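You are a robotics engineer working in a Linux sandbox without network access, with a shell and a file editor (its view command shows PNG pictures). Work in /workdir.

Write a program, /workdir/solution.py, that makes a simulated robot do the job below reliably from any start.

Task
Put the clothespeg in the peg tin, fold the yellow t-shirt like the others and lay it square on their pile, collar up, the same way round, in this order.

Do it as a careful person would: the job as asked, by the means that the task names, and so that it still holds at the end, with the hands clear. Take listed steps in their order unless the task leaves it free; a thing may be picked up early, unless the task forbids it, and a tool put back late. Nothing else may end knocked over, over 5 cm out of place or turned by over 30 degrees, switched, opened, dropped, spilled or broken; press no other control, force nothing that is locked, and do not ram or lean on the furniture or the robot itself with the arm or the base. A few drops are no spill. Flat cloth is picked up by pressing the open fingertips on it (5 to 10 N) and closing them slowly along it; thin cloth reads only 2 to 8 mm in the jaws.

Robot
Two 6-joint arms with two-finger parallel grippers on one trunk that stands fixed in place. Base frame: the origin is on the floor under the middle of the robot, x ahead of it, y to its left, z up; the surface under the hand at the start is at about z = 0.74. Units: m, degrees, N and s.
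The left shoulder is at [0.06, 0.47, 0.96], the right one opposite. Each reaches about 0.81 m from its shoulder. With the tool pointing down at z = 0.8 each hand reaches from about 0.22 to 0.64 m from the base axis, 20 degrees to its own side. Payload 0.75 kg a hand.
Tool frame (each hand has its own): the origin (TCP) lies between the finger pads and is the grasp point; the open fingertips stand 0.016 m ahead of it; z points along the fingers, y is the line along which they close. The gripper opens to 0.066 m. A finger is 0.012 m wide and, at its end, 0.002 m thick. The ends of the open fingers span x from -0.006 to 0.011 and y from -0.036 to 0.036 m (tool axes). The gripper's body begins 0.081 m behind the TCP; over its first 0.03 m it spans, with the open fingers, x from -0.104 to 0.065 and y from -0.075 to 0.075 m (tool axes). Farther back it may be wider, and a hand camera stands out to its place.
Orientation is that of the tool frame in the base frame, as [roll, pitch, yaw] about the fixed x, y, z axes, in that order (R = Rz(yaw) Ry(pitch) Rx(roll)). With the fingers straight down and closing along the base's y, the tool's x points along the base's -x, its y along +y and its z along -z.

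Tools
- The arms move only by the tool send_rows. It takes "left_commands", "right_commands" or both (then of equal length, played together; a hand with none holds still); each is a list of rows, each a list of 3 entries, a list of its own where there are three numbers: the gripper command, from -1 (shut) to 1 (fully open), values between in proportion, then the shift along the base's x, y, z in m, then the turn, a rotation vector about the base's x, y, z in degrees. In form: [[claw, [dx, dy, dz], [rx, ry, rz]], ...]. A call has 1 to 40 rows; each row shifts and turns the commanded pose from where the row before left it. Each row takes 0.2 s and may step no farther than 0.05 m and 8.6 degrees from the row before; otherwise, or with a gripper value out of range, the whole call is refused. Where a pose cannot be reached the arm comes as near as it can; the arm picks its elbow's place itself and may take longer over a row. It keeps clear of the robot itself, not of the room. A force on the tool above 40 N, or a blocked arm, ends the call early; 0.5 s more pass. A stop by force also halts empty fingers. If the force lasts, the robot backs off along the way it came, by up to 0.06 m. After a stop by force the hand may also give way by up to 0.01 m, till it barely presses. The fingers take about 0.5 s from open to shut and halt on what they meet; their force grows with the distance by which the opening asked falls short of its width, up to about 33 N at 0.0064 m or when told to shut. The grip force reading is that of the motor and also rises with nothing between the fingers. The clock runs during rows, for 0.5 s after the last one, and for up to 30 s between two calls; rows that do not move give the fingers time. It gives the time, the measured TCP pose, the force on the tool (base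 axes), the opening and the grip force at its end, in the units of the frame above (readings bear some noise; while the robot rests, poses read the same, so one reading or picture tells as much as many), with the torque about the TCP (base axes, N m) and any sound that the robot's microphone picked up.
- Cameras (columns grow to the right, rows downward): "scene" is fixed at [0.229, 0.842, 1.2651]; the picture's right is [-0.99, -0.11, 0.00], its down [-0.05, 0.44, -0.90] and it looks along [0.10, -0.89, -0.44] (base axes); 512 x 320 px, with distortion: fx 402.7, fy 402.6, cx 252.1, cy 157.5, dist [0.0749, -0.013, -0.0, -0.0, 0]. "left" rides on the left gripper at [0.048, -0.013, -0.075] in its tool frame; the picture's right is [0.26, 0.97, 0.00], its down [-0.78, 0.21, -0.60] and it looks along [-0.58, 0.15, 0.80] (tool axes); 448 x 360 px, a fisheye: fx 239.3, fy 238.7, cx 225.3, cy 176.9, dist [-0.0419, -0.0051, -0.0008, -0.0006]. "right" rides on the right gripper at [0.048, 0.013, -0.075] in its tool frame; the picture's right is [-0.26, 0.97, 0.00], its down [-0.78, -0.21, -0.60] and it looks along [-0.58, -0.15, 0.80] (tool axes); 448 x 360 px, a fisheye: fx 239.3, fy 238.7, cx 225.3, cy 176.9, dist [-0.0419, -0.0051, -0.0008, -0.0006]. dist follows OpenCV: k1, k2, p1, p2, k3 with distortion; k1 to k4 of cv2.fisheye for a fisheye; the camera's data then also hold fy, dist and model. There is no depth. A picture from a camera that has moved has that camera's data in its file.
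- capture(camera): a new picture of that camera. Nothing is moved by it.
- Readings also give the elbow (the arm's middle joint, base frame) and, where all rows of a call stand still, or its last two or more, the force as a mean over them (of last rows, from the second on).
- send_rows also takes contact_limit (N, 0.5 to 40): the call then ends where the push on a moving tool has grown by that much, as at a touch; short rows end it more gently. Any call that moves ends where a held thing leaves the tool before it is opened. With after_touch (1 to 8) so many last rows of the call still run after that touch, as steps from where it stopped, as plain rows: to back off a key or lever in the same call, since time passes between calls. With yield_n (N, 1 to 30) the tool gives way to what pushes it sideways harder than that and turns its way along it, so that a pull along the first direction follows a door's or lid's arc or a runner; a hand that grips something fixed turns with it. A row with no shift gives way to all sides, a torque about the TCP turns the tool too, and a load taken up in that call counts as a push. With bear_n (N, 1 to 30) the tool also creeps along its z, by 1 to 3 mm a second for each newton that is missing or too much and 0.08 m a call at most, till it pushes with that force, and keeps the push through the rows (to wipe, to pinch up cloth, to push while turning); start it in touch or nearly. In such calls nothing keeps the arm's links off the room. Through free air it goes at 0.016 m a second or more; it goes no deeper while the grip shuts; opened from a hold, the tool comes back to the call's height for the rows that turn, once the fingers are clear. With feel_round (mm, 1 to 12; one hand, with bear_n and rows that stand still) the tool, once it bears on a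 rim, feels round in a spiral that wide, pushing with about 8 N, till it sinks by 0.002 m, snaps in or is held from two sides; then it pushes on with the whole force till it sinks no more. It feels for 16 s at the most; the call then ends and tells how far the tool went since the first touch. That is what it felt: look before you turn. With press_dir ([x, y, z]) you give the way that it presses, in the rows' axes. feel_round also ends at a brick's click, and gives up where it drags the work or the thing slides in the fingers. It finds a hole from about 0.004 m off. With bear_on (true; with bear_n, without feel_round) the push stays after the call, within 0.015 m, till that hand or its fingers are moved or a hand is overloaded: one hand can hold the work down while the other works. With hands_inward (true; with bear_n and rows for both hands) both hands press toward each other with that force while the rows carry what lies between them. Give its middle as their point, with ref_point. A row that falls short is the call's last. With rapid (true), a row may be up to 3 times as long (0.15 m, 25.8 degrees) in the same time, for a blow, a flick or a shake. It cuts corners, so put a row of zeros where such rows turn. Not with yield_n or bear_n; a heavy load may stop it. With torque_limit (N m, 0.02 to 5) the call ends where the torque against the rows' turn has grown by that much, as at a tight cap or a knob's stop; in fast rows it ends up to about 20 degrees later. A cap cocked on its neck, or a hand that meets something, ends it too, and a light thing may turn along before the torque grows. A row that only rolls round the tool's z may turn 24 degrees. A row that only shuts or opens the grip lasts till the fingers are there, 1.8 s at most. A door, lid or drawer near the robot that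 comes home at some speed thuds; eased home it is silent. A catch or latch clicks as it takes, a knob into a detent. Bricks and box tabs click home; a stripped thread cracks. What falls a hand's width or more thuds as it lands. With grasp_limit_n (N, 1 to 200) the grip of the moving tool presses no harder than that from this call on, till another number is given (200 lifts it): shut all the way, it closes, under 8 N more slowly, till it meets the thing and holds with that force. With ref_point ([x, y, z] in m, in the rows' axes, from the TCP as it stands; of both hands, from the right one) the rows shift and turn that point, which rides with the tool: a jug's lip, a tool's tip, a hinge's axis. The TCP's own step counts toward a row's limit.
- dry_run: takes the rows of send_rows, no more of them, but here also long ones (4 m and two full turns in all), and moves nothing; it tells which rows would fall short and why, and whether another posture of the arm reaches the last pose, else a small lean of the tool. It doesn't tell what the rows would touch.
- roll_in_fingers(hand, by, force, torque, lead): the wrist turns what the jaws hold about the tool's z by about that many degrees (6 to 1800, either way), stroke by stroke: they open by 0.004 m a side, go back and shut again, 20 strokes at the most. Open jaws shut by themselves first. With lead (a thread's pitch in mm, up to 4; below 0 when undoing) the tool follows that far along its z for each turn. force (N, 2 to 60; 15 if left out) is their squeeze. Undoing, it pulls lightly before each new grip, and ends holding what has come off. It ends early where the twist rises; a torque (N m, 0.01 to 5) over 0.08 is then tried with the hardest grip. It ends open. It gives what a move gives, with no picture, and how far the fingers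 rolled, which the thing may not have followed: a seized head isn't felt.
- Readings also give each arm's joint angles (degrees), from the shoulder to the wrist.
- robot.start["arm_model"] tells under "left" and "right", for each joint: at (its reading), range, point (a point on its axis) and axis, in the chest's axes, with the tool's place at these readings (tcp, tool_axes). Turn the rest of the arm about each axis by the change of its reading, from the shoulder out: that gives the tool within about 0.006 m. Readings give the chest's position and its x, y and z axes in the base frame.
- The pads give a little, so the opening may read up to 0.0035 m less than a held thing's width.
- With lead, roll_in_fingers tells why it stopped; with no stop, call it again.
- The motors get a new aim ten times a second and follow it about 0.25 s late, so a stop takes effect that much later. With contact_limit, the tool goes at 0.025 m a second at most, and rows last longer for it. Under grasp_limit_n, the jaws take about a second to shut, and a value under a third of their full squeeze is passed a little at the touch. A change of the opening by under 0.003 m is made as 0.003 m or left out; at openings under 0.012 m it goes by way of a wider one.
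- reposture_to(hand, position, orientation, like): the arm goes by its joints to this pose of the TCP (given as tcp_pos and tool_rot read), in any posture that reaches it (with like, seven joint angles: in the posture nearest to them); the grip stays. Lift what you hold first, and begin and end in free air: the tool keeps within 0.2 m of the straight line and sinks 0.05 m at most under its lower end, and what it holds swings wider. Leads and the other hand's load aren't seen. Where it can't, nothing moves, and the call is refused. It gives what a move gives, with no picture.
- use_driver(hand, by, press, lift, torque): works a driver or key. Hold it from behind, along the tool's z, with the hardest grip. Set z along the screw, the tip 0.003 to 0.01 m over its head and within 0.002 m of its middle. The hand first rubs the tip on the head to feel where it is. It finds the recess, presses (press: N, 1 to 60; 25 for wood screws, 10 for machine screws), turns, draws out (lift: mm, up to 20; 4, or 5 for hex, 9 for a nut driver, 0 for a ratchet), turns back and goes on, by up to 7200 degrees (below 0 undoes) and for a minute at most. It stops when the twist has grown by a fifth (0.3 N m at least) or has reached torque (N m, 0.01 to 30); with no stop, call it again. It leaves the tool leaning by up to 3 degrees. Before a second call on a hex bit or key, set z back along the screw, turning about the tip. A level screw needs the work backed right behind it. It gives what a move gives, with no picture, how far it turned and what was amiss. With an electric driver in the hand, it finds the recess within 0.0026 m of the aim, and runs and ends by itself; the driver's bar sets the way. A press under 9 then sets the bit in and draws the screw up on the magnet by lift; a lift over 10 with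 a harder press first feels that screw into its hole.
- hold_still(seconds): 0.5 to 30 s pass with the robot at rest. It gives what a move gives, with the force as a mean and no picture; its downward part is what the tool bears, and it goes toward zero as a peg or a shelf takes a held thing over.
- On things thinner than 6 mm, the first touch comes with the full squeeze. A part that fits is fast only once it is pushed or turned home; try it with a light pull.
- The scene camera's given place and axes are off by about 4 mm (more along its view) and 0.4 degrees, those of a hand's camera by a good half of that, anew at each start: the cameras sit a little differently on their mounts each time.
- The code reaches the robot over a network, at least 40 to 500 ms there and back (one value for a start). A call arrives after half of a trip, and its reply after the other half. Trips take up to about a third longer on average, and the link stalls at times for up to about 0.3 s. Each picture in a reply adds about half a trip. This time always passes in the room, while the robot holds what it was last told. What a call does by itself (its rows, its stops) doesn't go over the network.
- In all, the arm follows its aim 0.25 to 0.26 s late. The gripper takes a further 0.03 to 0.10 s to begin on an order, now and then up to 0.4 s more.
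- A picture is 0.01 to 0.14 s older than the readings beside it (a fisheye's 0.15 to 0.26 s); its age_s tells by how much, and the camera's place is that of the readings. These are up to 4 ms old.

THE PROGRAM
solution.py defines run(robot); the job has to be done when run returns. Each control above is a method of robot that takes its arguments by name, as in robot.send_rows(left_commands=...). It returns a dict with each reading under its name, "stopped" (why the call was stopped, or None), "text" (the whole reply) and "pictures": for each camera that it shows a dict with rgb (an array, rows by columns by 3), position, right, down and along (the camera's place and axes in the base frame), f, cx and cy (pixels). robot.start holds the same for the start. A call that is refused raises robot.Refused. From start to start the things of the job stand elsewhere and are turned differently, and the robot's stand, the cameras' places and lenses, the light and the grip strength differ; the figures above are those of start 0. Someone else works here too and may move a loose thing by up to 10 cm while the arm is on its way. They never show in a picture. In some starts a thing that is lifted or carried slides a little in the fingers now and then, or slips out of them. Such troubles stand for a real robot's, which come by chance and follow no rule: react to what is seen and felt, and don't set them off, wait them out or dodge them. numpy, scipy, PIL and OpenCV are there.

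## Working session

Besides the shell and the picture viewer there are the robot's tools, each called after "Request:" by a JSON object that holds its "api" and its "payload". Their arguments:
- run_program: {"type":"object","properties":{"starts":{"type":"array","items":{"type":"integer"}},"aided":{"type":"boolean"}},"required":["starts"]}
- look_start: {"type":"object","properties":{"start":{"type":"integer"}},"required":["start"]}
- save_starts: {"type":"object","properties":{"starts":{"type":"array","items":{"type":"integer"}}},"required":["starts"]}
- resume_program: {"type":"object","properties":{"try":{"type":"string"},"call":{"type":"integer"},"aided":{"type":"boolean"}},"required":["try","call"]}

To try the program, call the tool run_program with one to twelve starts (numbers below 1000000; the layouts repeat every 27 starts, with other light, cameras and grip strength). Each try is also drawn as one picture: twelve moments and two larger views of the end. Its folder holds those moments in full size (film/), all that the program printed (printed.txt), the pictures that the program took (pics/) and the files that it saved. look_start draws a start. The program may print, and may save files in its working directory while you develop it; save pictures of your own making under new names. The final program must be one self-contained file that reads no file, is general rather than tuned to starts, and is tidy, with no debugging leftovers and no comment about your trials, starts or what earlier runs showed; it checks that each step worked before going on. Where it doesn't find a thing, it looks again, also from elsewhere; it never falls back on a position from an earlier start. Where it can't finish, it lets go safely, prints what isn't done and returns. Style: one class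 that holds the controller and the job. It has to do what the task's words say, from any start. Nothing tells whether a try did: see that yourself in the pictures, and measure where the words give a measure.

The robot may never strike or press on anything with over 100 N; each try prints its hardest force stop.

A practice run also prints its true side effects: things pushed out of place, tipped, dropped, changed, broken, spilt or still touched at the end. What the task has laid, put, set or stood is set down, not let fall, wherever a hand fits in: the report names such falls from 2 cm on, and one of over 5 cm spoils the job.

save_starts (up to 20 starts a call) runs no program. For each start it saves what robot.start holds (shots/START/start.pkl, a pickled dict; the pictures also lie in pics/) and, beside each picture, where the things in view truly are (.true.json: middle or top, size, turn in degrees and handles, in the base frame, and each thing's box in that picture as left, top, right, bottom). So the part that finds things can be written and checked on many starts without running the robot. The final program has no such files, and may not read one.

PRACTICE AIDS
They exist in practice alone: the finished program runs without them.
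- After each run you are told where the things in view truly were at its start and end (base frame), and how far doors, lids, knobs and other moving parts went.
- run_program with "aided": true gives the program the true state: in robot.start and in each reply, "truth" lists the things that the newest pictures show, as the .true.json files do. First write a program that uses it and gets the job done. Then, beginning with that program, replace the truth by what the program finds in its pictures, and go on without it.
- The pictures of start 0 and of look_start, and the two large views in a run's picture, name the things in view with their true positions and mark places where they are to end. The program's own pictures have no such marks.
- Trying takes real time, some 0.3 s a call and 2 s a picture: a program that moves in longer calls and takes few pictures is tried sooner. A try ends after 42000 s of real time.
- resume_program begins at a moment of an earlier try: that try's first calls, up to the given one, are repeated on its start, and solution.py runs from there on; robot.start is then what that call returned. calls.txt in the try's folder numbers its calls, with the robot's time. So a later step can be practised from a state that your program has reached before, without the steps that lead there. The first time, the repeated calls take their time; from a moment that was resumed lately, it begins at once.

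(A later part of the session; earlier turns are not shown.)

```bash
        first, last = path[0], path[-1]
        self.move({hand: dict(pose(*first, 0.028, 0.87)[hand], grip=OPEN), **self.parked(OTHER[hand])},
                  pose(*first, 0.028), *[dict(pose(*step), step=0.025) for step in path[::-2][::-1]],
                  pose(*last, 0.025), pose(*last, 0.04, 0.87))
        if hand == "left":
            self.move(self.parked(hand))

    def move_pile(self, error, shirt=None):
        """Push the pile, looking after each push, till error(frame) is under 1."""
        pile = self.things["pile"]
        taken = np.any([distance_to(self.things[name], at(MAP, TABLE)) == 0 for name in ("tin", "tray")], 0)
        room = depth_in(~taken if shirt is None else ~(taken | shirt))
        for _ in range(12):
            plan = plan_pushes(pile.frame, error, room, self.table)
            if not plan:
                break
            hand, path = plan[0]
            start = np.r_[local(pile.frame[:2], path[0]), pile.frame[2] - path[0, 2]]
            try:
                self.push(hand, path)
            except RuntimeError as trouble:
                print("Pile:", trouble)
                self.move(self.raised([hand], 0.1), self.parked(hand))
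            self.find_pile(np.r_[placed(start[:2], path[-1]), start[2] + path[-1, 2]])
        self.expect(error(pile.frame) < 1.8, "the pile could not be pushed into place")

    def return_pile(self, shirt=None):
        home = self.homes["pile"]
        self.move_pile(lambda f: np.hypot(length(f[..., :2] - home[:2]) / 0.018, wrap(f[..., 2] - home[2]) / 9), shirt)

    # ------------------------------------------------------------ opening the shirt out

    def lift_heap(self, pics):
        """Take hold of the shirt by its top, where it lies on the tray or on the pile."""
        spot = MAP[self.shirt_in(pics, RIM + 0.02)].mean(0)
        hand = min(SIDE, key=lambda hand: radius(hand, spot))
        floor = PILE_TOP if distance_to(self.things["pile"], at(spot, TABLE)) < 0.01 else TABLE + 0.004
        self.move({hand: dict(p=at(spot, 0.92), R=tool(heading(hand, spot)), grip=OPEN), **self.parked(OTHER[hand])})
        for z in np.linspace(0.825, floor + 0.012, 4):
            self.move({hand: dict(p=at(spot, z), grip=OPEN)}, {hand: dict(grip=SHUT), "rows": 2})
            if self.width(hand) > 0.002:
                return hand
            self.move({hand: dict(grip=OPEN), "rows": 2})
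        raise RuntimeError("the shirt could not be taken hold of")

    def take_end(self, mask):
        """Pinch the shirt where it stands out farthest."""
        middle, corners = MAP[mask].mean(0), convex(border(mask))
        for corner in sorted(corners, key=lambda corner: -length(corner - middle)):
            spot = corner + 0.018 * unit(middle - corner)
            hand = "right" if radius("right", spot) < 0.66 else min(SIDE, key=lambda hand: radius(hand, spot))
            yaw = easy_yaw(hand, spot, bearing(middle - corner))
            if self.can_pinch(hand, spot) and self.stance({hand: at(spot, TABLE)}, {hand: yaw}).fault < 0.003:
                self.move(self.parked(OTHER[hand]))
                self.pinch({hand: spot}, {hand: yaw}, 0.055, press=0.009)
                return hand
        raise RuntimeError("no end of the shirt can be reached")

    def can_pinch(self, hand, spot):
        return (radius(hand, spot) < 0.715 and lookup(self.table, spot[None])[0] > 0.015
                and all(distance_to(box, at(spot, TABLE)) > 0.03 for box in self.things.values()))

    def trail(self, hand, drop, lift=0.12):
        """Let the shirt hang from one hand, then lay most of it down with its lowest end toward the other hand."""
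        k, other = SIDE[hand], OTHER[hand]
        y, R = 0.06 - 0.06 * k, tool(-70 * k)
        self.move({**self.raised([hand], lift), other: dict(grip=OPEN)},
                  {hand: dict(p=[0.41, y + 0.02 * k, TABLE + drop + 0.06], R=R), **self.parked(other)})
        self.expect(self.holds(hand), "the shirt slipped")
        self.move({hand: dict(p=[0.41, y, TABLE + drop])}, {hand: dict(p=[0.46, y + (drop - 0.16) * k, TABLE + 0.16])})
        self.expect(self.holds(hand), "the shirt slipped")
        self.yaw[hand] = -70 * k

    def open_out(self, hand, by_end):
        """Pass the shirt on by its lowest end till the hands hold it far apart, then lay it down stretched."""
        for passes in range(4):
            self.trail(hand, *((0.47,) if by_end else (0.39, 0.36)))
            other, held = OTHER[hand], self.tip(hand)
            cloth = MAP[self.shirt_in(self.look_at(other, np.array([0.43, 0.07]))) & ((held[1] - MAP_Y) * SIDE[hand] > 0.05)]
            self.expect(len(cloth) > 100, "the shirt's end is not in sight")
            end = cloth[np.argmax(length(cloth - held[:2]))]
            inward = unit(cloth[length(cloth - end) < 0.05].mean(0) - end)
            spot = end + 0.018 * inward
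            self.pinch({other: spot}, {other: easy_yaw(other, spot, bearing(inward))}, 0.055, press=0.009)
            span = length(spot - held[:2]) + 0.55 * (held[2] - TABLE)
            if by_end and (span > 0.39 or passes > 1):
                break
            hand, by_end = other, True

        def line(x, z):
            return {hand: np.array([x, MIDDLE + SIDE[hand] * span / 2, z]) for hand in SIDE}

        span -= 0.005
        self.hoist(line(0.42, 1.08))
        span = self.tauten(line(0.42, 1.08), 0.52)
        self.carry(line(0.32, 1.03), line(0.605, TABLE + 0.03))
        self.let_go(SIDE, 0.045)

    def side_hold(self, lie, face_up):
        """The handiest hold on a hem corner and the sleeve of the same side, if there is one."""
        choices = []
        for side, (upper, worse), top in product((1, -1), ((SLEEVE_HOLD, 0), (SHOULDER_HOLD, 1.5)), SIDE):
            points = {hand: upper if hand == top else HEM_HOLD for hand in SIDE}
            found = {hand: free_spot(lie, points[hand] * [1, side]) for hand in SIDE}
            if not all(spot and self.can_pinch(hand, spot.p) for hand, spot in found.items()):
                continue
            spots = {hand: spot.p for hand, spot in found.items()}
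            turn = wrap(90 - bearing(spots["left"] - spots["right"]))
            yaws = {hand: easy_yaw(hand, spot.p, spot.across + 90 + turn / 3) - turn / 3 for hand, spot in found.items()}
            plan = self.stance({hand: at(spots[hand], TABLE) for hand in SIDE}, yaws)
            cost = worse + plan.effort / 2 + sum(spot.doubt for spot in found.values()) + (top == "right")
            if face_up is not None and face_up != (side == -SIDE[top]):
                cost += 3.5
            if plan.fault < 0.003 and abs(turn) < 115:
                choices.append(SimpleNamespace(cost=cost, top=top, points=points, spots=spots, yaws=yaws))
        return min(choices, key=lambda hold: hold.cost, default=None)

    def spread(self, hold):
        """Let the shirt hang from one side and lay it down flat, with that side farthest from the robot."""
        angle, middle = (90, [0.52, MIDDLE]) if hold.top == "left" else (-105, [0.51, MIDDLE - 0.015])
        (high, wide), (low, narrow) = hold.points[hold.top], hold.points[OTHER[hold.top]]
        along = {hold.top: high, OTHER[hold.top]: low}
        across = {hand: point[1] - 0.012 for hand, point in hold.points.items()}

        def hang(ahead, height):
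            return {hand: at(placed([along[hand] - SHIRT_LENGTH / 2, -SIDE[hold.top] * ahead], [*middle, angle]),
                             TABLE + across[hand] + height) for hand in SIDE}

        self.pinch(hold.spots, hold.yaws, 0.04)
        self.hoist(hang(-0.13, 0.3))
        span = self.tauten(hang(-0.13, 0.3), high - low + 0.07)
        slack = np.sqrt(max(span**2 - (wide - narrow)**2, 0.02)) - (high - low)
        along = {hold.top: high + slack / 2, OTHER[hold.top]: low - slack / 2}
        down = {hand: hang(across[hand] - 0.008, 0.025 - across[hand])[hand] for hand in SIDE}
        self.carry(hang(-0.25, 0.29), hang(-0.25, 0.25), hang(-0.1, 0.11), hang(0.06, -0.04), down)
        self.let_go(SIDE, 0.04)

    # ------------------------------------------------------------ folding

    def waist_hold(self, frame):
        """The hold for the half fold, if the shirt lies so that both hands get at it."""
        spots = dict(zip(SIDE, sorted(placed([[HALF_FOLD, 0.1], [HALF_FOLD, -0.1]], frame), key=lambda p: -p[0])))
        across = bearing(spots["left"] - spots["right"])
        yaws = {hand: across + np.clip(heading(hand, spot) - across, -35, 35) for hand, spot in spots.items()}
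        if abs(across) < 40 and self.stance({hand: at(spots[hand], TABLE) for hand in SIDE}, yaws).fault < 0.003:
            return SimpleNamespace(spots=spots, yaws=yaws, angle=90 * np.sign(wrap(frame[2])))
        return None

    def halve(self, hold):
        """Lift the shirt by its waist and lay it down with the hem half under the collar half."""
        def pair(along, height):
            middle = [0.44, MIDDLE - 0.012] + (along - 0.088) * toward(hold.angle)
            return {hand: at(middle + [0.104 * SIDE[hand], 0], TABLE + height) for hand in SIDE}

        self.pinch(hold.spots, hold.yaws, 0.05)
        self.hoist(pair(0.15, 0.26))
        self.carry(pair(0.195, 0.24))
        self.carry(pair(0.195, 0.2), pair(0.12, 0.145), pair(0.05, 0.075), pair(0, 0.022), step=0.035)
        self.let_go(SIDE, 0.025)

    def read_halved(self, angle):
        pics = self.look_down()
        mask = self.shirt_in(pics, TABLE + 0.01)
        apple = mask & (survey(pics, "red", TABLE + 0.012) > 0.5)
        self.expect(area(apple) > 0.7 * APPLE_AREA, "the halved shirt does not show its front")
        frame, fold = fit_halved(mask, MAP[apple].mean(0), angle)
        self.expect(abs(SHIRT_LENGTH - fold - 0.218) < 0.03, "the half fold is out of true")
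        return SimpleNamespace(frame=frame, fold=fold, mask=mask, top="left" if angle > 0 else "right")

    def fetch_pile(self, halved):
        """Bring the pile beside the halved shirt and roughly in line with it, where both hands reach across it."""
        lead = 0.07 if halved.top == "left" else -0.085

        def awkward(frames):
            reach = np.maximum(*(radius("left", placed([lead, side], frames)) for side in (0.09, -0.09)))
            askew = abs(wrap(frames[..., 2] - halved.frame[2] - 20))
            return hinge(reach - 0.675) / 0.028 + hinge(askew - 20) / 7 + hinge(0.4 - frames[..., 0]) / 0.02

        self.move_pile(awkward, halved.mask)

    def drape(self, halved):
        """Lift the halved shirt by its near fold line and lay it on the pile, out and back, so both sides turn under."""
        pile, far = self.things["pile"].frame, -SIDE[halved.top]
        along = {hand: SHIRT_LENGTH - 0.048 if hand == halved.top else halved.fold + 0.025 for hand in SIDE}
        spots = {hand: placed([along[hand], -far * SIDE_FOLD], halved.frame) for hand in SIDE}
        middle = (halved.fold + SHIRT_LENGTH) / 2

        def line(ahead, height):
            return {hand: at(placed([along[hand] - middle - 0.005 * far * SIDE[hand], far * ahead], pile),
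                             PILE_TOP + height) for hand in SIDE}

        self.pinch(spots, dict.fromkeys(SIDE, wrap(halved.frame[2] + 90, 180) - 90), 0.06, TABLE + 0.002, 0.01)
        self.hoist({hand: at(spots[hand] + [0.04, 0.003 * SIDE[hand]], PILE_TOP + 0.35) for hand in SIDE})
        self.hoist(line(-0.05, 0.355))
        self.carry(line(-0.045, 0.32), line(0.09, 0.183), step=0.035)
        self.carry(line(0, 0.12), line(-0.078, 0.026), step=0.035)
        self.let_go(SIDE, 0.03)

    def flaws(self, pics):
        """What keeps the shirt from lying neatly on the pile."""
        pile, mask = self.things["pile"].frame, self.shirt_in(pics, PILE_TOP + 0.015)
        apple = mask & (survey(pics, "red", PILE_TOP + 0.028) > 0.5)
        if area(apple) < 0.7 * APPLE_AREA:
            return ["its front does not show"]
        cloth = local(MAP[mask], pile)
        edges = np.percentile(cloth, [0.3, 99.7], 0) + [[-CELL / 2], [CELL / 2]]
        size, pile_size = edges[1] - edges[0], np.array([0.22, 0.182])
        faults = {"its edges are off the pile's": abs(edges - np.outer([-0.5, 0.5], pile_size)).max() > 0.02,
                  "its size is off": abs(size - pile_size).max() > 0.022,
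                  "it is not square": area(mask) < 0.83 * size.prod(),
                  "its collar is off the middle": abs(local(MAP[apple].mean(0), pile)[1] - edges[:, 1].mean()) > 0.02}
        return [name for name, fault in faults.items() if fault]

    def advance(self):
        """Look at the shirt and take it one step on; tell whether it then lies neatly on the pile."""
        pics = self.look_down()
        mask = self.shirt_in(pics)
        if area(mask) < 0.01:
            pics = self.look_round()
            mask = self.shirt_in(pics)
        self.expect(area(mask) > 0.01, "the shirt is not in sight")
        middle = at(MAP[self.shirt_in(pics, RIM)].mean(0), TABLE)
        if any(distance_to(self.things[name], middle) < 0.02 for name in ("tray", "pile")):
            self.loaded = False
            hand = self.lift_heap(self.look_at(min(SIDE, key=lambda hand: radius(hand, middle)), middle))
            if length(self.things["pile"].frame[:2] - self.homes["pile"][:2]) > 0.04:
                self.set_down()
            else:
                self.open_out(hand, False)
            return False
        self.return_pile(mask)
        lie, apple = read_lie(mask), area(mask & (survey(pics, "red", TABLE + 0.006) > 0.5))
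        face_up = apple > 0.5 * APPLE_AREA if area(mask) > 0.11 else None
        hold = face_up and lies_open(lie) and self.waist_hold(lie.frame)
        if hold:
            self.halve(hold)
            return self.finish(hold.angle)
        hold = lie.overlap > 0.8 and self.side_hold(lie, face_up)
        if hold:
            self.spread(hold)
        else:
            self.open_out(self.take_end(mask), True)
        return False

    def finish(self, angle):
        """Take the halved shirt onto the pile."""
        halved = self.read_halved(angle)
        self.fetch_pile(halved)
        self.drape(halved)
        self.loaded = True
        self.move(self.parked("left"))
        flaws = self.flaws(self.look_at("right", self.things["pile"].frame))
        self.expect(not flaws, "the shirt is not neat: " + ", ".join(flaws))
        return True

    def set_down(self):
        """After a mishap, put the shirt back on the table and empty the hands."""
        holders = [hand for hand in SIDE if self.holds(hand)]
        if holders and max(self.tip(hand)[2] for hand in holders) > TABLE + 0.06:
            hand = holders[0]
            self.trail(hand, 0.42, 0.15)
            self.move({hand: dict(p=self.aim[hand].p * [1, 1, 0] + [0.02, 0.05 * SIDE[hand], TABLE + 0.05])})
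        self.let_go(SIDE, 0.055)
        self.unwind()

    def fold_shirt(self):
        for _ in range(24):
            try:
                if self.advance():
                    return
            except RuntimeError as trouble:
                print("Shirt:", trouble)
                self.attempt(self.set_down)
        raise RuntimeError("the shirt is not folded neatly on the pile")

    # ------------------------------------------------------------ the whole job

    def attempt(self, step, *arguments):
        try:
            step(*arguments)
            return True
        except (RuntimeError, self.robot.Refused) as trouble:
            print("Trouble:", trouble)
            return False

    def make_room(self):
        """Note where the pile and the tray stand, and slide the tray to the table's left end."""
        self.find_pile(self.things["pile"].frame)
        self.homes = {name: self.things[name].frame.copy() for name in ("pile", "tray")}
        x, _, angle = self.homes["tray"]
        end = MAP_Y[(self.table > 0) & (abs(MAP_X - x) < 0.05)].max()
        self.shift_tray(np.array([np.clip(x, 0.42, 0.52), end - 0.095, 90 * np.round(angle / 90)]))

    def do_job(self):
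        steps = {"the peg is not in the tin": lambda: self.stow_peg(self.take_stock()),
                 "the tray was not moved aside": self.make_room,
                 "the shirt is not folded neatly on the pile": self.fold_shirt}
        undone = list(steps)
        while undone and self.attempt(steps[undone[0]]):
            undone.pop(0)
        if self.homes and not self.attempt(self.return_pile):
            undone.append("the pile is not back in its place")
        if self.homes and not self.attempt(self.shift_tray, self.homes["tray"]):
            undone.append("the tray is not back in its place")
        self.attempt(self.move, self.raised(SIDE, 0.03, grip=OPEN), self.parked(*SIDE))
        print("Not done: " + "; ".join(undone) if undone else "Done.")


def run(robot):
    Folder(robot).do_job()
E
python3 - <<'E'
s=open('/workdir/dev/part1.py').read()
s=s.replace("from itertools import product","from itertools import combinations, product")
s=s.replace('''def largest(mask):
    labels, _ = ndimage.label(ndimage.binary_opening(mask))
    return ndimage.binary_fill_holes(labels == 1 + np.argmax(np.bincount(labels.ravel(), minlength=2)[1:]))
''','''def largest(mask, around=None):
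    """The largest patch of a mask, or the one that is largest around a place, with its holes filled."""
    labels, _ = ndimage.label(ndimage.binary_opening(mask))
    counted = labels.ravel() if around is None else labels[length(MAP - around) < 0.08]
    return ndimage.binary_fill_holes(labels == 1 + np.argmax(np.bincount(counted, minlength=2)[1:]))
''')
s=s.replace('''def dense(polygon''','''def hull_of(mask):
    return painted(convex(border(mask))) if mask.any() else mask


def dense(polygon''')
open('/workdir/dev/part1.py','w').write(s)
s=open('/workdir/dev/part3.py').read()
s=s.replace("self.things, self.homes, self.table, self.turns = {}, {}, None, None","self.things, self.homes, self.table, self.turns, self.loaded = {}, {}, None, None, False")
open('/workdir/dev/part3.py','w').write(s)
E
dev/mk.sh; cat > dev/t.py <<'E'
from v2 import *
G=grid((0.15,0.95),(-0.8,0.8),0.0025); ims=[]
for run in ('008_start19','008_start7','008_start21','011_start1','011_start10','011_start12'):
    pics=sum(groups(run,'cal',True),[]); T=dict(pics[-1].truth); s=Folder.__new__(Folder); s.loaded=False; t=time.time()
    s.table=depth_in(hull_of(largest(survey(pics,"table",TABLE)>0.6))); heap=s.shirt_in(pics,RIM)
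    tin,pile,tray=s.tin_in(pics),s.pile_in(pics),s.tray_in(pics,MAP[heap].mean(0),range(0,180,30)); s.things={'tin':block(tin,TIN,0.785)}; peg=s.peg_in(pics)
    def err(f,n,off,per): 
        if f is None: return None
        t=T[n]; c=t.get('centre',t.get('top')); return (np.round((f[:2]-c[:2])*1000).astype(int).tolist(),round(wrap(f[2]-t['yaw']-off,per)))
    print(run,round(time.time()-t,1),'tin',err(tin,'wash tin',0,180),'pile',err(pile,'folded green t-shirt',90,360),'tray',err(tray,'washing tray',90,180),'peg',err(peg,'clothespeg',0,180),'heap',(MAP[s.shirt_in(pics,0.8)].mean(0)-T['yellow t-shirt']['centre'][:2]).round(3))
    im=mosaic(pics,G,0.778); poly(im,G,border(s.table>0),(255,255,255))
    for f,o in ((tin,TIN),(pile,FOLDED),(tray,TRAY)):
        if f is not None: poly(im,G,placed(o,f),(0,0,0))
    if peg is not None: poly(im,G,placed([[-0.055,0],[0.055,0]],peg[:3]))
    ims.append(im)
montage(ims,2,'/workdir/dev/out/m.png')
E
python3 dev/t.py
```

```text
008_start19 3.5 tin ([15, 9], 0) pile ([5, 7], 2) tray ([-3, 9], 1) peg ([1, 7], 1) heap [-0.01   0.002]
008_start7 3.8 tin ([1, 3], 0) pile ([-4, 3], 1) tray ([-8, 6], 1) peg ([-7, 5], 3) heap [-0.013  0.002]
008_start21 3.4 tin ([1, 1], 0) pile ([-1, 3], 1) tray ([-4, 2], 0) peg ([-2, 3], -2) heap [-0.014 -0.002]
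011_start1 3.1 tin ([3, 1], -1) pile ([-4, 6], 1) tray ([-2, 4], 0) peg ([-1, 5], 1) heap [-0.012  0.   ]
011_start10 3.2 tin ([-7, 0], 5) pile ([3, 2], 1) tray ([-4, 7], 1) peg ([-1, 0], 4) heap [-0.011  0.006]
011_start12 3.1 tin ([4, 1], -1) pile ([1, 4], 2) tray ([-1, 2], 0) peg ([-2, -1], 1) heap [-0.004 -0.002]
```

View /workdir/dev/out/m.png

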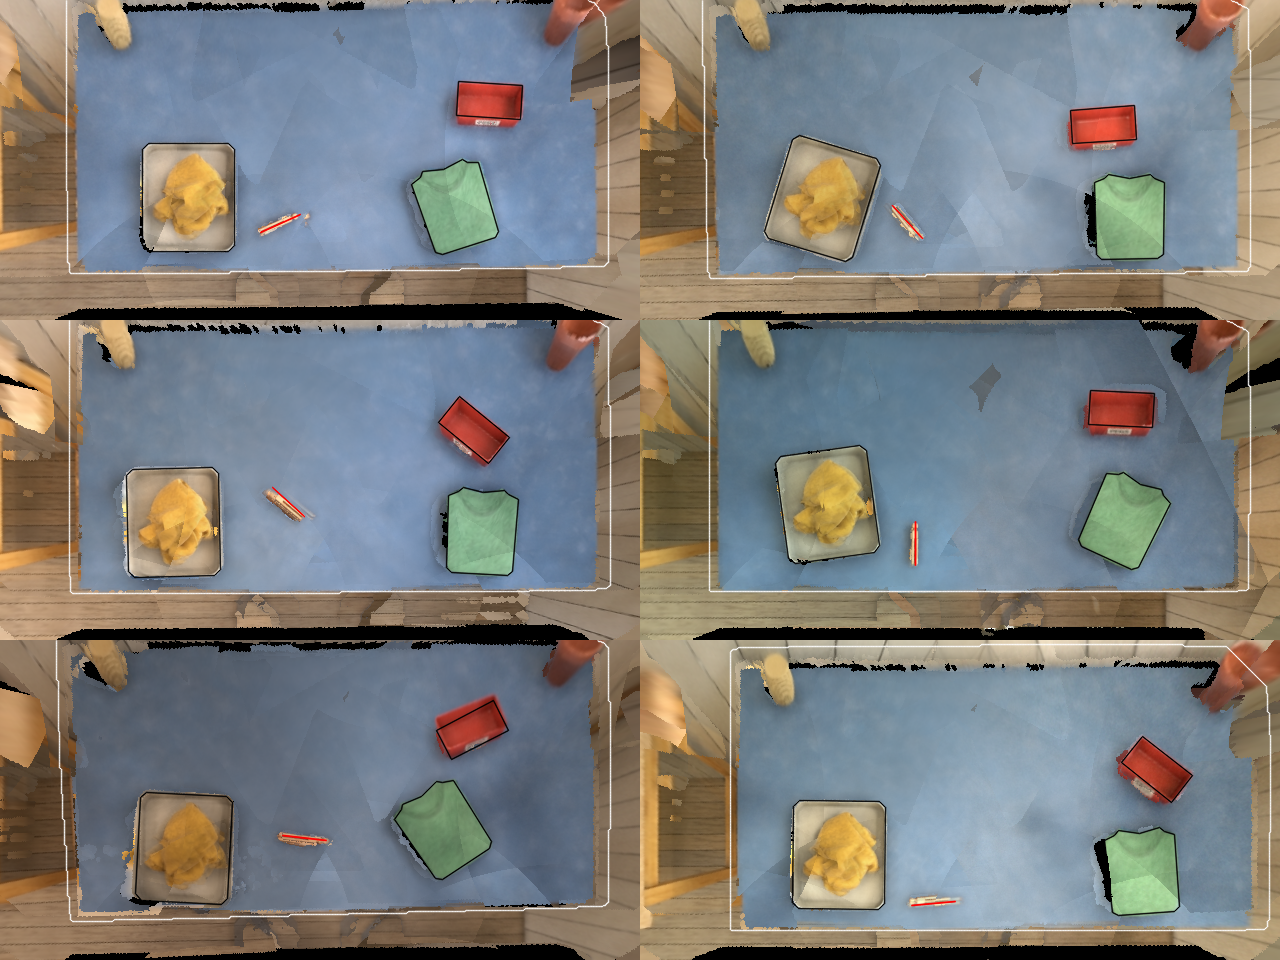

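```bash
cd /workdir; ls; ls dev; wc -l dev/part*.py dev/job.py; cat dev/mk.sh
```

```text
dev
pics
runs
shots
solution.py
start0
__pycache__
core.py
devjob.py
exp.py
exp2.py
job.py
lib.py
mk.sh
montage.py
orth.py
out
part1.py
part2.py
part3.py
reg.py
see.py
sheet.py
show.sh
stiff.py
t.py
v2.py
view.py
   418 dev/part1.py
   157 dev/part2.py
   711 dev/part3.py
  1286 dev/job.py
  2572 total
#!/bin/bash
cd /workdir/dev; cat part1.py part2.py $(ls part3.py 2>/dev/null) > job.py
```

```bash
cd /workdir; cat dev/part1.py
```

```text
"""Puts the clothespeg in its tin, then folds the yellow t-shirt onto the pile of the others.

The shirt is opened out and laid face up, folded in half, and draped on the pile so that both of its sides turn
under. That takes both hands, so the tray and the pile are shifted for the while and put back at the end.
"""
from itertools import combinations, product
from types import SimpleNamespace

import cv2
import numpy as np
from scipy import ndimage
from scipy.optimize import least_squares
from scipy.spatial.transform import Rotation

TABLE, RIM, PILE_TOP = 0.74, 0.78, 0.782
MIDDLE = 0.1
OPEN, SHUT = 1.0, -1.0
SIDE = {"left": 1, "right": -1}
OTHER = {"left": "right", "right": "left"}

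UPPER_ARM, FOREARM, HAND, ELBOW_BEND = 0.3058, 0.3, 0.1997, np.radians(11.27)
FINGERTIP, REACH = 0.016, 0.594
DOWN = np.diag([-1.0, 1.0, -1.0])
FLANGE = np.array([[0, 0, 1.0], [0, 1, 0], [-1, 0, 0]])
PALM_BALLS = [[0, y, -0.096, 0.023] for y in np.linspace(-0.06, 0.06, 6)] + [
    [0, 0, -0.13, 0.033], [0, 0, -0.165, 0.033], [-0.05, 0, -0.115, 0.022], [-0.082, 0, -0.118, 0.03],
    [0.05, 0, -0.08, 0.022]]
HAND_BALLS = np.array([[0, 0, -0.015, 0.02], [0, 0, -0.055, 0.03]] + PALM_BALLS)

CELL = 0.004
MAP_X, MAP_Y = np.meshgrid(np.arange(0.12, 1.0, CELL), np.arange(-0.8, 0.8, CELL), indexing="ij")
MAP = np.stack([MAP_X, MAP_Y], -1)

# One half of each outline, as (along, across). A shirt's collar points along; the flat shirt's origin is on its hem.
SHIRT, FOLDED, TRAY, TIN = (np.concatenate([half, np.array(half)[::-1] * [1, -1]]) for half in (
    [[0.407, 0], [0.42, 0.06], [0.379, 0.14], [0.305, 0.25], [0.225, 0.2], [0.24, 0.153], [0, 0.146]],
    [[0.096, 0], [0.106, 0.052], [0.095, 0.062], [0.085, 0.088], [-0.095, 0.083], [-0.106, 0.07]],
    [[0.135, 0.1], [0.12, 0.115], [-0.12, 0.115], [-0.135, 0.1]],
    [[0.08, 0.042], [-0.08, 0.042]]))
SHIRT_LENGTH, APPLE, APPLE_AREA = 0.42, 0.277, 0.0031
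HEM_HOLD, SLEEVE_HOLD, SHOULDER_HOLD = np.array([[0.017, 0.132], [0.333, 0.185], [0.362, 0.13]])
HALF_FOLD, SIDE_FOLD = 0.212, 0.085


# ---------------------------------------------------------------- geometry

def wrap(angle, period=360):
    return (angle + period / 2) % period - period / 2


def hinge(x):
    return np.maximum(x, 0)


def length(v):
    return np.linalg.norm(v, axis=-1)


def unit(v):
    return np.asarray(v, float) / (length(v) + 1e-12)


def bearing(v):
    return np.degrees(np.arctan2(v[1], v[0]))


def toward(angle):
    return np.stack([np.cos(np.radians(angle)), np.sin(np.radians(angle))], -1)


def at(xy, z):
    xy = np.asarray(xy, float)[..., :2]
    return np.concatenate([xy, np.full(xy.shape[:-1] + (1,), z)], -1)


def placed(points, frame):
    """Points given in a frame (x, y, angle), in the base frame."""
    points, frame = np.asarray(points), np.asarray(frame)
    return frame[..., :2] + points[..., :1] * toward(frame[..., 2]) + points[..., 1:] * toward(frame[..., 2] + 90)


def local(points, frame):
    """Points of the base frame in a frame (x, y, angle)."""
    frame = np.asarray(frame)
    offset, u = points - frame[..., :2], toward(frame[..., 2])
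    return np.stack([offset[..., 0] * u[..., 0] + offset[..., 1] * u[..., 1],
                     offset[..., 1] * u[..., 0] - offset[..., 0] * u[..., 1]], -1)


def about(axis, radians):
    c, s, i, j = np.cos(radians), np.sin(radians), (axis + 1) % 3, (axis + 2) % 3
    R = np.eye(3)
    R[i, i], R[i, j], R[j, i], R[j, j] = c, -s, s, c
    return R


def leaning(lean, azimuth):
    """The rotation that swings a downward tool's tip toward the azimuth."""
    turn = about(2, np.radians(azimuth))
    return turn @ about(1, -np.radians(lean)) @ turn.T


def tool(yaw=0, lean=0, azimuth=None):
    """A downward tool whose camera looks toward yaw; its jaws close across that."""
    return leaning(lean, yaw if azimuth is None else azimuth) @ about(2, np.radians(yaw)) @ DOWN


def jaws(opening):
    return opening / 0.033 - 1


def block(frame, outline, top):
    """A thing that stands in the way, as a box around its outline."""
    return SimpleNamespace(frame=np.array(frame), half=np.max(outline, 0), top=top)


def distance_to(box, points):
    beside = length(hinge(abs(local(points[..., :2], box.frame)) - box.half))
    return np.hypot(beside, hinge(points[..., 2] - box.top))


STAND = block([-0.1, 0, 0], [[0.3, 0.6]], 0.83)


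# ---------------------------------------------------------------- the arms

def shoulder(hand):
    return np.array([0.06, 0.47 * SIDE[hand], 0.96])


def heading(hand, p):
    return bearing(np.asarray(p)[:2] - shoulder(hand)[:2])


def radius(hand, p):
    return length(np.asarray(p)[..., :2] - shoulder(hand)[:2])


def easy_yaw(hand, p, yaw):
    """Of yaw and its opposite, the one that needs the lesser roll of the wrist."""
    return heading(hand, p) + wrap(yaw - heading(hand, p), 180)


def elbow(hand, q):
    return shoulder(hand) + (about(2, -SIDE[hand] * q[0]) @ about(1, q[1] + ELBOW_BEND))[:, 2] * UPPER_ARM


def forward(hand, q):
    s = SIDE[hand]
    fore = about(2, -s * q[0]) @ about(1, q[1] + q[2] - np.pi / 2)
    wrist = fore @ about(0, -s * q[3]) @ about(1, q[4]) @ about(0, -s * q[5])
    return elbow(hand, q) + fore[:, 0] * FOREARM + wrist[:, 0] * HAND, wrist @ FLANGE


def inverse(hand, p, R):
    s = SIDE[hand]
    w = p - R[:, 2] * HAND - shoulder(hand)
    d = np.sqrt(w @ w)
    waist = np.arctan2(w[1], w[0])
    rise = np.arccos(min(1, (UPPER_ARM**2 + d * d - FOREARM**2) / (2 * UPPER_ARM * d)))
    inner = np.arccos(max(-1, (UPPER_ARM**2 + FOREARM**2 - d * d) / (2 * UPPER_ARM * FOREARM)))
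    q1 = np.arctan2(np.hypot(w[0], w[1]), w[2]) - rise - ELBOW_BEND
    q2 = np.pi - inner + ELBOW_BEND
    M = (about(2, waist) @ about(1, q1 + q2 - np.pi / 2)).T @ R @ FLANGE.T
    return np.array([-s * waist, q1, q2, -s * np.arctan2(M[1, 0], -M[2, 0]),
                     np.arctan2(np.hypot(M[1, 0], M[2, 0]), M[0, 0]), -s * np.arctan2(M[0, 1], M[0, 2])])


def strain(hand, p, R):
    """Above zero where the pose lies beyond the arm's reach or the wrist's bend."""
    q = np.degrees(inverse(hand, p, R))
    return max(length(p - R[:, 2] * HAND - shoulder(hand)) - REACH, (q[4] - 120) * 0.003, (q[1] - 67) * 0.0015)


def within_reach(hand, p, R):
    """The pose, leaned outward by as little as reach asks, and drawn in if that is not enough."""
    if strain(hand, p, R) <= 0:
        return p, R
    azimuth, offset = heading(hand, p), p - shoulder(hand)
    present = np.degrees(np.arctan2(R[:2, 2] @ toward(azimuth), -R[2, 2]))
    low, high = 0, max(0, np.degrees(np.arctan2(np.hypot(*offset[:2]), -offset[2])) - 26 - present)
    for _ in range(9):
        middle = (low + high) / 2
        low, high = (low, middle) if strain(hand, p, leaning(middle, azimuth) @ R) <= 0 else (middle, high)
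    R = leaning(high, azimuth) @ R
    for _ in range(40):
        excess = strain(hand, p, R)
        if excess <= 1e-4:
            break
        p = p - at(toward(azimuth), 0) * excess
    return p, R


def stance(tips, yaws, things, give, lean=0, seed=None):
    """Tool poses for given fingertips that are in reach and keep clear of each other and of the things.

    Each tool twists away from its yaw, and leans along and across it, by as little as it must; give weighs these.
    """
    def poses(x):
        turns = {hand: leaning(across, yaws[hand] + 90) @ tool(yaws[hand] + twist, lean + along, yaws[hand])
                 for hand, (twist, along, across) in zip(tips, x.reshape(-1, 3))}
        return {hand: dict(p=tips[hand] - R[:, 2] * FINGERTIP, R=R) for hand, R in turns.items()}

    def faults(x):
        found, hulls = [], []
        for hand, pose in poses(x).items():
            p, R = pose["p"], pose["R"]
            q, wrist = inverse(hand, p, R), p - R[:, 2] * HAND
            balls = np.r_[np.c_[HAND_BALLS[:, :3] @ R.T + p, HAND_BALLS[:, 3]],
                          np.c_[np.linspace(wrist, elbow(hand, q), 8), np.full(8, 0.033)]]
            q, body = np.degrees(q), balls[2:]
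            found += [length(wrist - shoulder(hand)) - REACH + 0.003, (q[1] - 66) * 0.0015, (q[4] - 118) * 0.002,
                      (22 - q[4]) * 0.001, (abs(q[5]) - 168) * 0.001, TABLE + 0.012 - min(body[:, 2] - body[:, 3])]
            found += [0.014 - min(distance_to(box, body) - body[:, 3]) for box in (STAND, *things)]
            hulls.append(balls)
        if len(hulls) == 2:
            a, b = hulls
            found.append(0.018 - np.min(length(a[:, None, :3] - b[:, :3]) - a[:, None, 3] - b[:, 3]))
        return hinge(np.array(found))

    weights = np.tile(give, len(tips))
    x = np.zeros(len(weights)) if seed is None else seed
    if faults(0 * x).any():
        for softness in (0.01, 0.003, 0.001):
            x = least_squares(lambda y: np.r_[(y - 100) / weights, faults(y - 100) / softness], x + 100,
                              x_scale=10, diff_step=2e-3, max_nfev=12, ftol=1e-3).x - 100
    else:
        x = 0 * x
    return SimpleNamespace(poses=poses(x), turns=x, effort=length(x / weights), fault=faults(x).max())


# ---------------------------------------------------------------- pictures

def picture(data):
    u, _, v = np.linalg.svd(np.array([data["right"], data["down"], data["along"]], float).T)
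    return SimpleNamespace(
        rgb=np.asarray(data["rgb"]), position=np.array(data["position"], float), R=u @ v, colours=None,
        focal=np.array([data["f"], data.get("fy", data["f"])]), centre=np.array([data["cx"], data["cy"]]),
        dist=np.array(data.get("dist", np.zeros(5)), float), fisheye=data.get("model") == "fisheye")


def project(pic, points):
    c = (points - pic.position) @ pic.R
    r = np.hypot(c[..., 0], c[..., 1]) + 1e-12
    t = np.arctan2(r, c[..., 2]) if pic.fisheye else r / np.maximum(c[..., 2], 1e-3)
    terms = pic.dist[:4] if pic.fisheye else pic.dist[[0, 1, 4]]
    bent = t * np.polyval(np.r_[terms[::-1], 1], np.minimum(t * t, 2.2))
    return c[..., :2] * (bent / r)[..., None] * pic.focal + pic.centre


def rectify(pic, image, z):
    """The image as seen from straight above, for what lies at height z."""
    uv = project(pic, at(MAP, z)).astype(np.float32)
    return cv2.remap(np.asarray(image, np.float32), uv[..., 0], uv[..., 1], cv2.INTER_LINEAR)


def table_pixels(pic):
    rgb = cv2.GaussianBlur(pic.rgb.astype(np.float32), (0, 0), 1.2)
    light = rgb.sum(2) + 1
    blue = (rgb[..., 2] - rgb[..., 0]) / light
    sure = (blue > 0.06) & (light > 150)
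    if not sure.any():
        return sure
    return (blue > 0.55 * np.median(blue[sure])) & (light > 0.55 * np.median(light[sure]))


def table_grain(pic):
    """The table top's mottling on the map, and where it is seen."""
    sight = at(MAP, TABLE) - pic.position
    sight /= length(sight)[..., None]
    seen = rectify(pic, ndimage.binary_erosion(table_pixels(pic), iterations=3), TABLE) > 0.99
    seen = (seen & (sight @ pic.R[:, 2] > 0.45) & (sight[..., 2] < -0.33)).astype(np.float32)
    grey = np.log(cv2.GaussianBlur(pic.rgb.astype(np.float32), (0, 0), 0.8) @ np.float32([0.45, 0.4, 0.15]) + 5)
    grey = rectify(pic, grey, TABLE) * seen
    fine, coarse = (cv2.GaussianBlur(grey, (0, 0), s) / (cv2.GaussianBlur(seen, (0, 0), s) + 1e-4) for s in (0.9, 3))
    grain = (fine - coarse) * seen
    spread = 1.48 * np.median(abs(grain[seen > 0])) + 1e-6 if seen.any() else 1
    return np.clip(grain / spread, -2.5, 2.5).astype(np.float32), seen


def match_grain(first, second, search, half=14, stride=12):
    """Pairs of map points at which two pictures show the same patch of the table."""
    (a, seen_a), (b, seen_b) = first, second
    size, pad = 2 * half + 1, half + search
    usable = (cv2.blur(seen_a, (size, size)) > 0.6) & (cv2.blur(seen_b, (size, size)) > 0.4)
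    a, b, pairs = np.pad(a, half), np.pad(b, pad), []
    for i, j in np.argwhere(usable[::stride, ::stride]) * stride:
        score = cv2.matchTemplate(b[i:i + 2 * pad + 1, j:j + 2 * pad + 1], a[i:i + size, j:j + size], cv2.TM_CCORR)
        _, best, _, (v, u) = cv2.minMaxLoc(score)
        if not (0 < u < 2 * search and 0 < v < 2 * search) or best < 0.2 * size**2:
            continue
        before, after = score[[u - 1, u], [v, v - 1]], score[[u + 1, u], [v, v + 1]]
        shift = np.array([u, v]) - search + 0.5 * (before - after) / (before + after - 2 * best - 1e-6)
        score[max(0, u - 3):u + 4, max(0, v - 3):v + 4] = 0
        if score.max() < 0.72 * best:
            pairs.append([MAP[i, j], MAP[i, j] + shift * CELL])
    return np.reshape(pairs, (-1, 2, 2))


def colours(pic):
    """Sort a picture's pixels by their tint against the table's; the robot's own dark parts are not clear."""
    rgb = cv2.GaussianBlur(pic.rgb.astype(np.float32), (0, 0), 0.7) + 3
    warm, green = np.log(rgb[..., 0] / rgb[..., 2]), np.log(rgb[..., 1] / np.sqrt(rgb[..., 0] * rgb[..., 2]))
    table = table_pixels(pic)
    table = table if table.sum() > 500 else np.ones_like(table)
    warm, green = warm - min(np.median(warm[table]), -0.2), green - np.clip(np.median(green[table]), -0.03, 0.05)
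    light = rgb.max(2) / np.median(rgb.max(2)[table])
    core = (warm > 0.78) & (green > np.maximum(0.125, 0.11 * warm)) & (light > 0.3)
    yellow = ndimage.binary_dilation(core, iterations=3) & (warm > 0.66) & (green > 0.07)
    dark = (light < 0.62) & (abs(warm - 0.35) < 0.25) & (abs(green) < 0.1) | (light < 0.2)
    dark = ndimage.binary_dilation(ndimage.binary_opening(dark, iterations=2), iterations=3)
    return {"yellow": yellow, "clear": ~dark, "red": (warm > 0.6) & (green < -0.22),
            "green": (green > 0.13) & (abs(warm - 0.35) < 0.3) & (light > 0.3),
            "table": (warm < 0.19) & (abs(green) < 0.1) & (light > 0.3),
            "pale": (warm > 0.28) & (warm < 1.2) & (abs(green - 0.02) < 0.13) & (light > 0.6) & ~yellow}


def survey(pics, colour, z):
    """The share of the views that see a colour at each place of the map; near and steep views count most."""
    votes, weights = 0, 1e-9
    for pic in pics:
        pic.colours = pic.colours or colours(pic)
        sight = at(MAP, z) - pic.position
        distance = length(sight)
        clear, found = np.moveaxis(rectify(pic, np.dstack([pic.colours["clear"], pic.colours[colour]]), z), -1, 0)
        weight = (clear > 0.99) * (sight @ pic.R[:, 2] > 0.3 * distance) * sight[..., 2]**6 / distance**8
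        votes, weights = votes + weight * found, weights + weight
    return votes / weights


# ---------------------------------------------------------------- shapes on the map

def largest(mask, around=None):
    """The largest patch of a mask, or the one that is largest around a place, with its holes filled."""
    labels, _ = ndimage.label(ndimage.binary_opening(mask))
    counted = labels.ravel() if around is None else labels[length(MAP - around) < 0.08]
    return ndimage.binary_fill_holes(labels == 1 + np.argmax(np.bincount(counted, minlength=2)[1:]))


def area(mask):
    return mask.sum() * CELL**2


def overlap(a, b):
    return (a & b).sum() / max(1, (a | b).sum())


def painted(polygon):
    image = np.zeros(MAP_X.shape, np.uint8)
    cv2.fillPoly(image, [np.round((polygon - MAP[0, 0])[:, ::-1] / CELL * 16).astype(np.int32)], 1, shift=4)
    return image > 0


def border(mask):
    contours, _ = cv2.findContours(mask.astype(np.uint8), cv2.RETR_EXTERNAL, cv2.CHAIN_APPROX_NONE)
    columns, rows = max(contours, key=len)[:, 0].T
    return MAP[rows, columns]


def convex(points):
    return cv2.convexHull(points.astype(np.float32))[:, 0].astype(float)


def hull_of(mask):
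    return painted(convex(border(mask))) if mask.any() else mask


def dense(polygon, step=0.006):
    return np.concatenate([np.linspace(a, b, int(length(b - a) / step + 0.5), endpoint=False)
                           for a, b in zip(polygon, np.roll(polygon, -1, 0))])


def depth_in(mask):
    """The distance from a mask's edge, above zero inside it."""
    return (ndimage.distance_transform_edt(mask) - ndimage.distance_transform_edt(~mask) - mask + 0.5) * CELL


def lookup(field, points, order=1):
    return ndimage.map_coordinates(field, np.moveaxis((points - MAP[0, 0]) / CELL, -1, 0), order=order, mode="nearest")


def settle(misses, start, scales=(0.02, 0.005)):
    """Adjust frames (x, y, angle, ...) until most of the misses vanish; give them and their cost."""
    x, size = np.array(start, float), np.resize([0.01, 0.01, 3], len(start))
    for scale in scales:
        result = least_squares(lambda y: misses(x + (y - 10) * size), np.full(len(x), 10.0), loss="cauchy",
                               f_scale=scale, diff_step=0.01, max_nfev=15)
        x = x + (result.x - 10) * size
    return x, result.cost


def fit_outline(mask, outline, middle, angles):
    """The frame at which an outline lies best on a mask's edge, and the share of it that does."""
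    depth, points = depth_in(mask), dense(outline)
    frame, _ = min((settle(lambda x: lookup(depth, placed(points, x)), [*middle, angle]) for angle in angles),
                   key=lambda fit: fit[1])
    return frame, np.mean(abs(lookup(depth, placed(points, frame))) < 0.01)


def find_thing(mask, outline, angles=range(0, 360, 45)):
    mask = largest(mask)
    if area(mask) < 0.5 * area(painted(outline + 0.5)):
        return None
    frame, share = fit_outline(mask, outline, MAP[mask].mean(0), angles)
    return frame if share > 0.55 else None


def find_peg(pale, ground, where):
    """The frame of a pale bar of the peg's size with nothing but the ground around it."""
    cells = np.stack(np.mgrid[-20:21, -20:21], -1) * CELL
    pale, ground, best = pale.astype(np.float32), ground.astype(np.float32), (0.3, None)
    for angle in range(0, 180, 6):
        beyond = np.max(abs(local(cells, [0, 0, angle])) - [0.055, 0.008], -1)
        bar, ring = (np.float32(part / part.sum()) for part in (beyond < 0, abs(beyond - 0.012) < 0.005))
        score = (cv2.filter2D(pale, -1, bar - ring) * hinge(2 * cv2.filter2D(ground, -1, ring) - 1)) * where
        if score.max() > best[0]:
            best = (score.max(), np.r_[MAP.reshape(-1, 2)[score.argmax()], angle])
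    return best[1]
```

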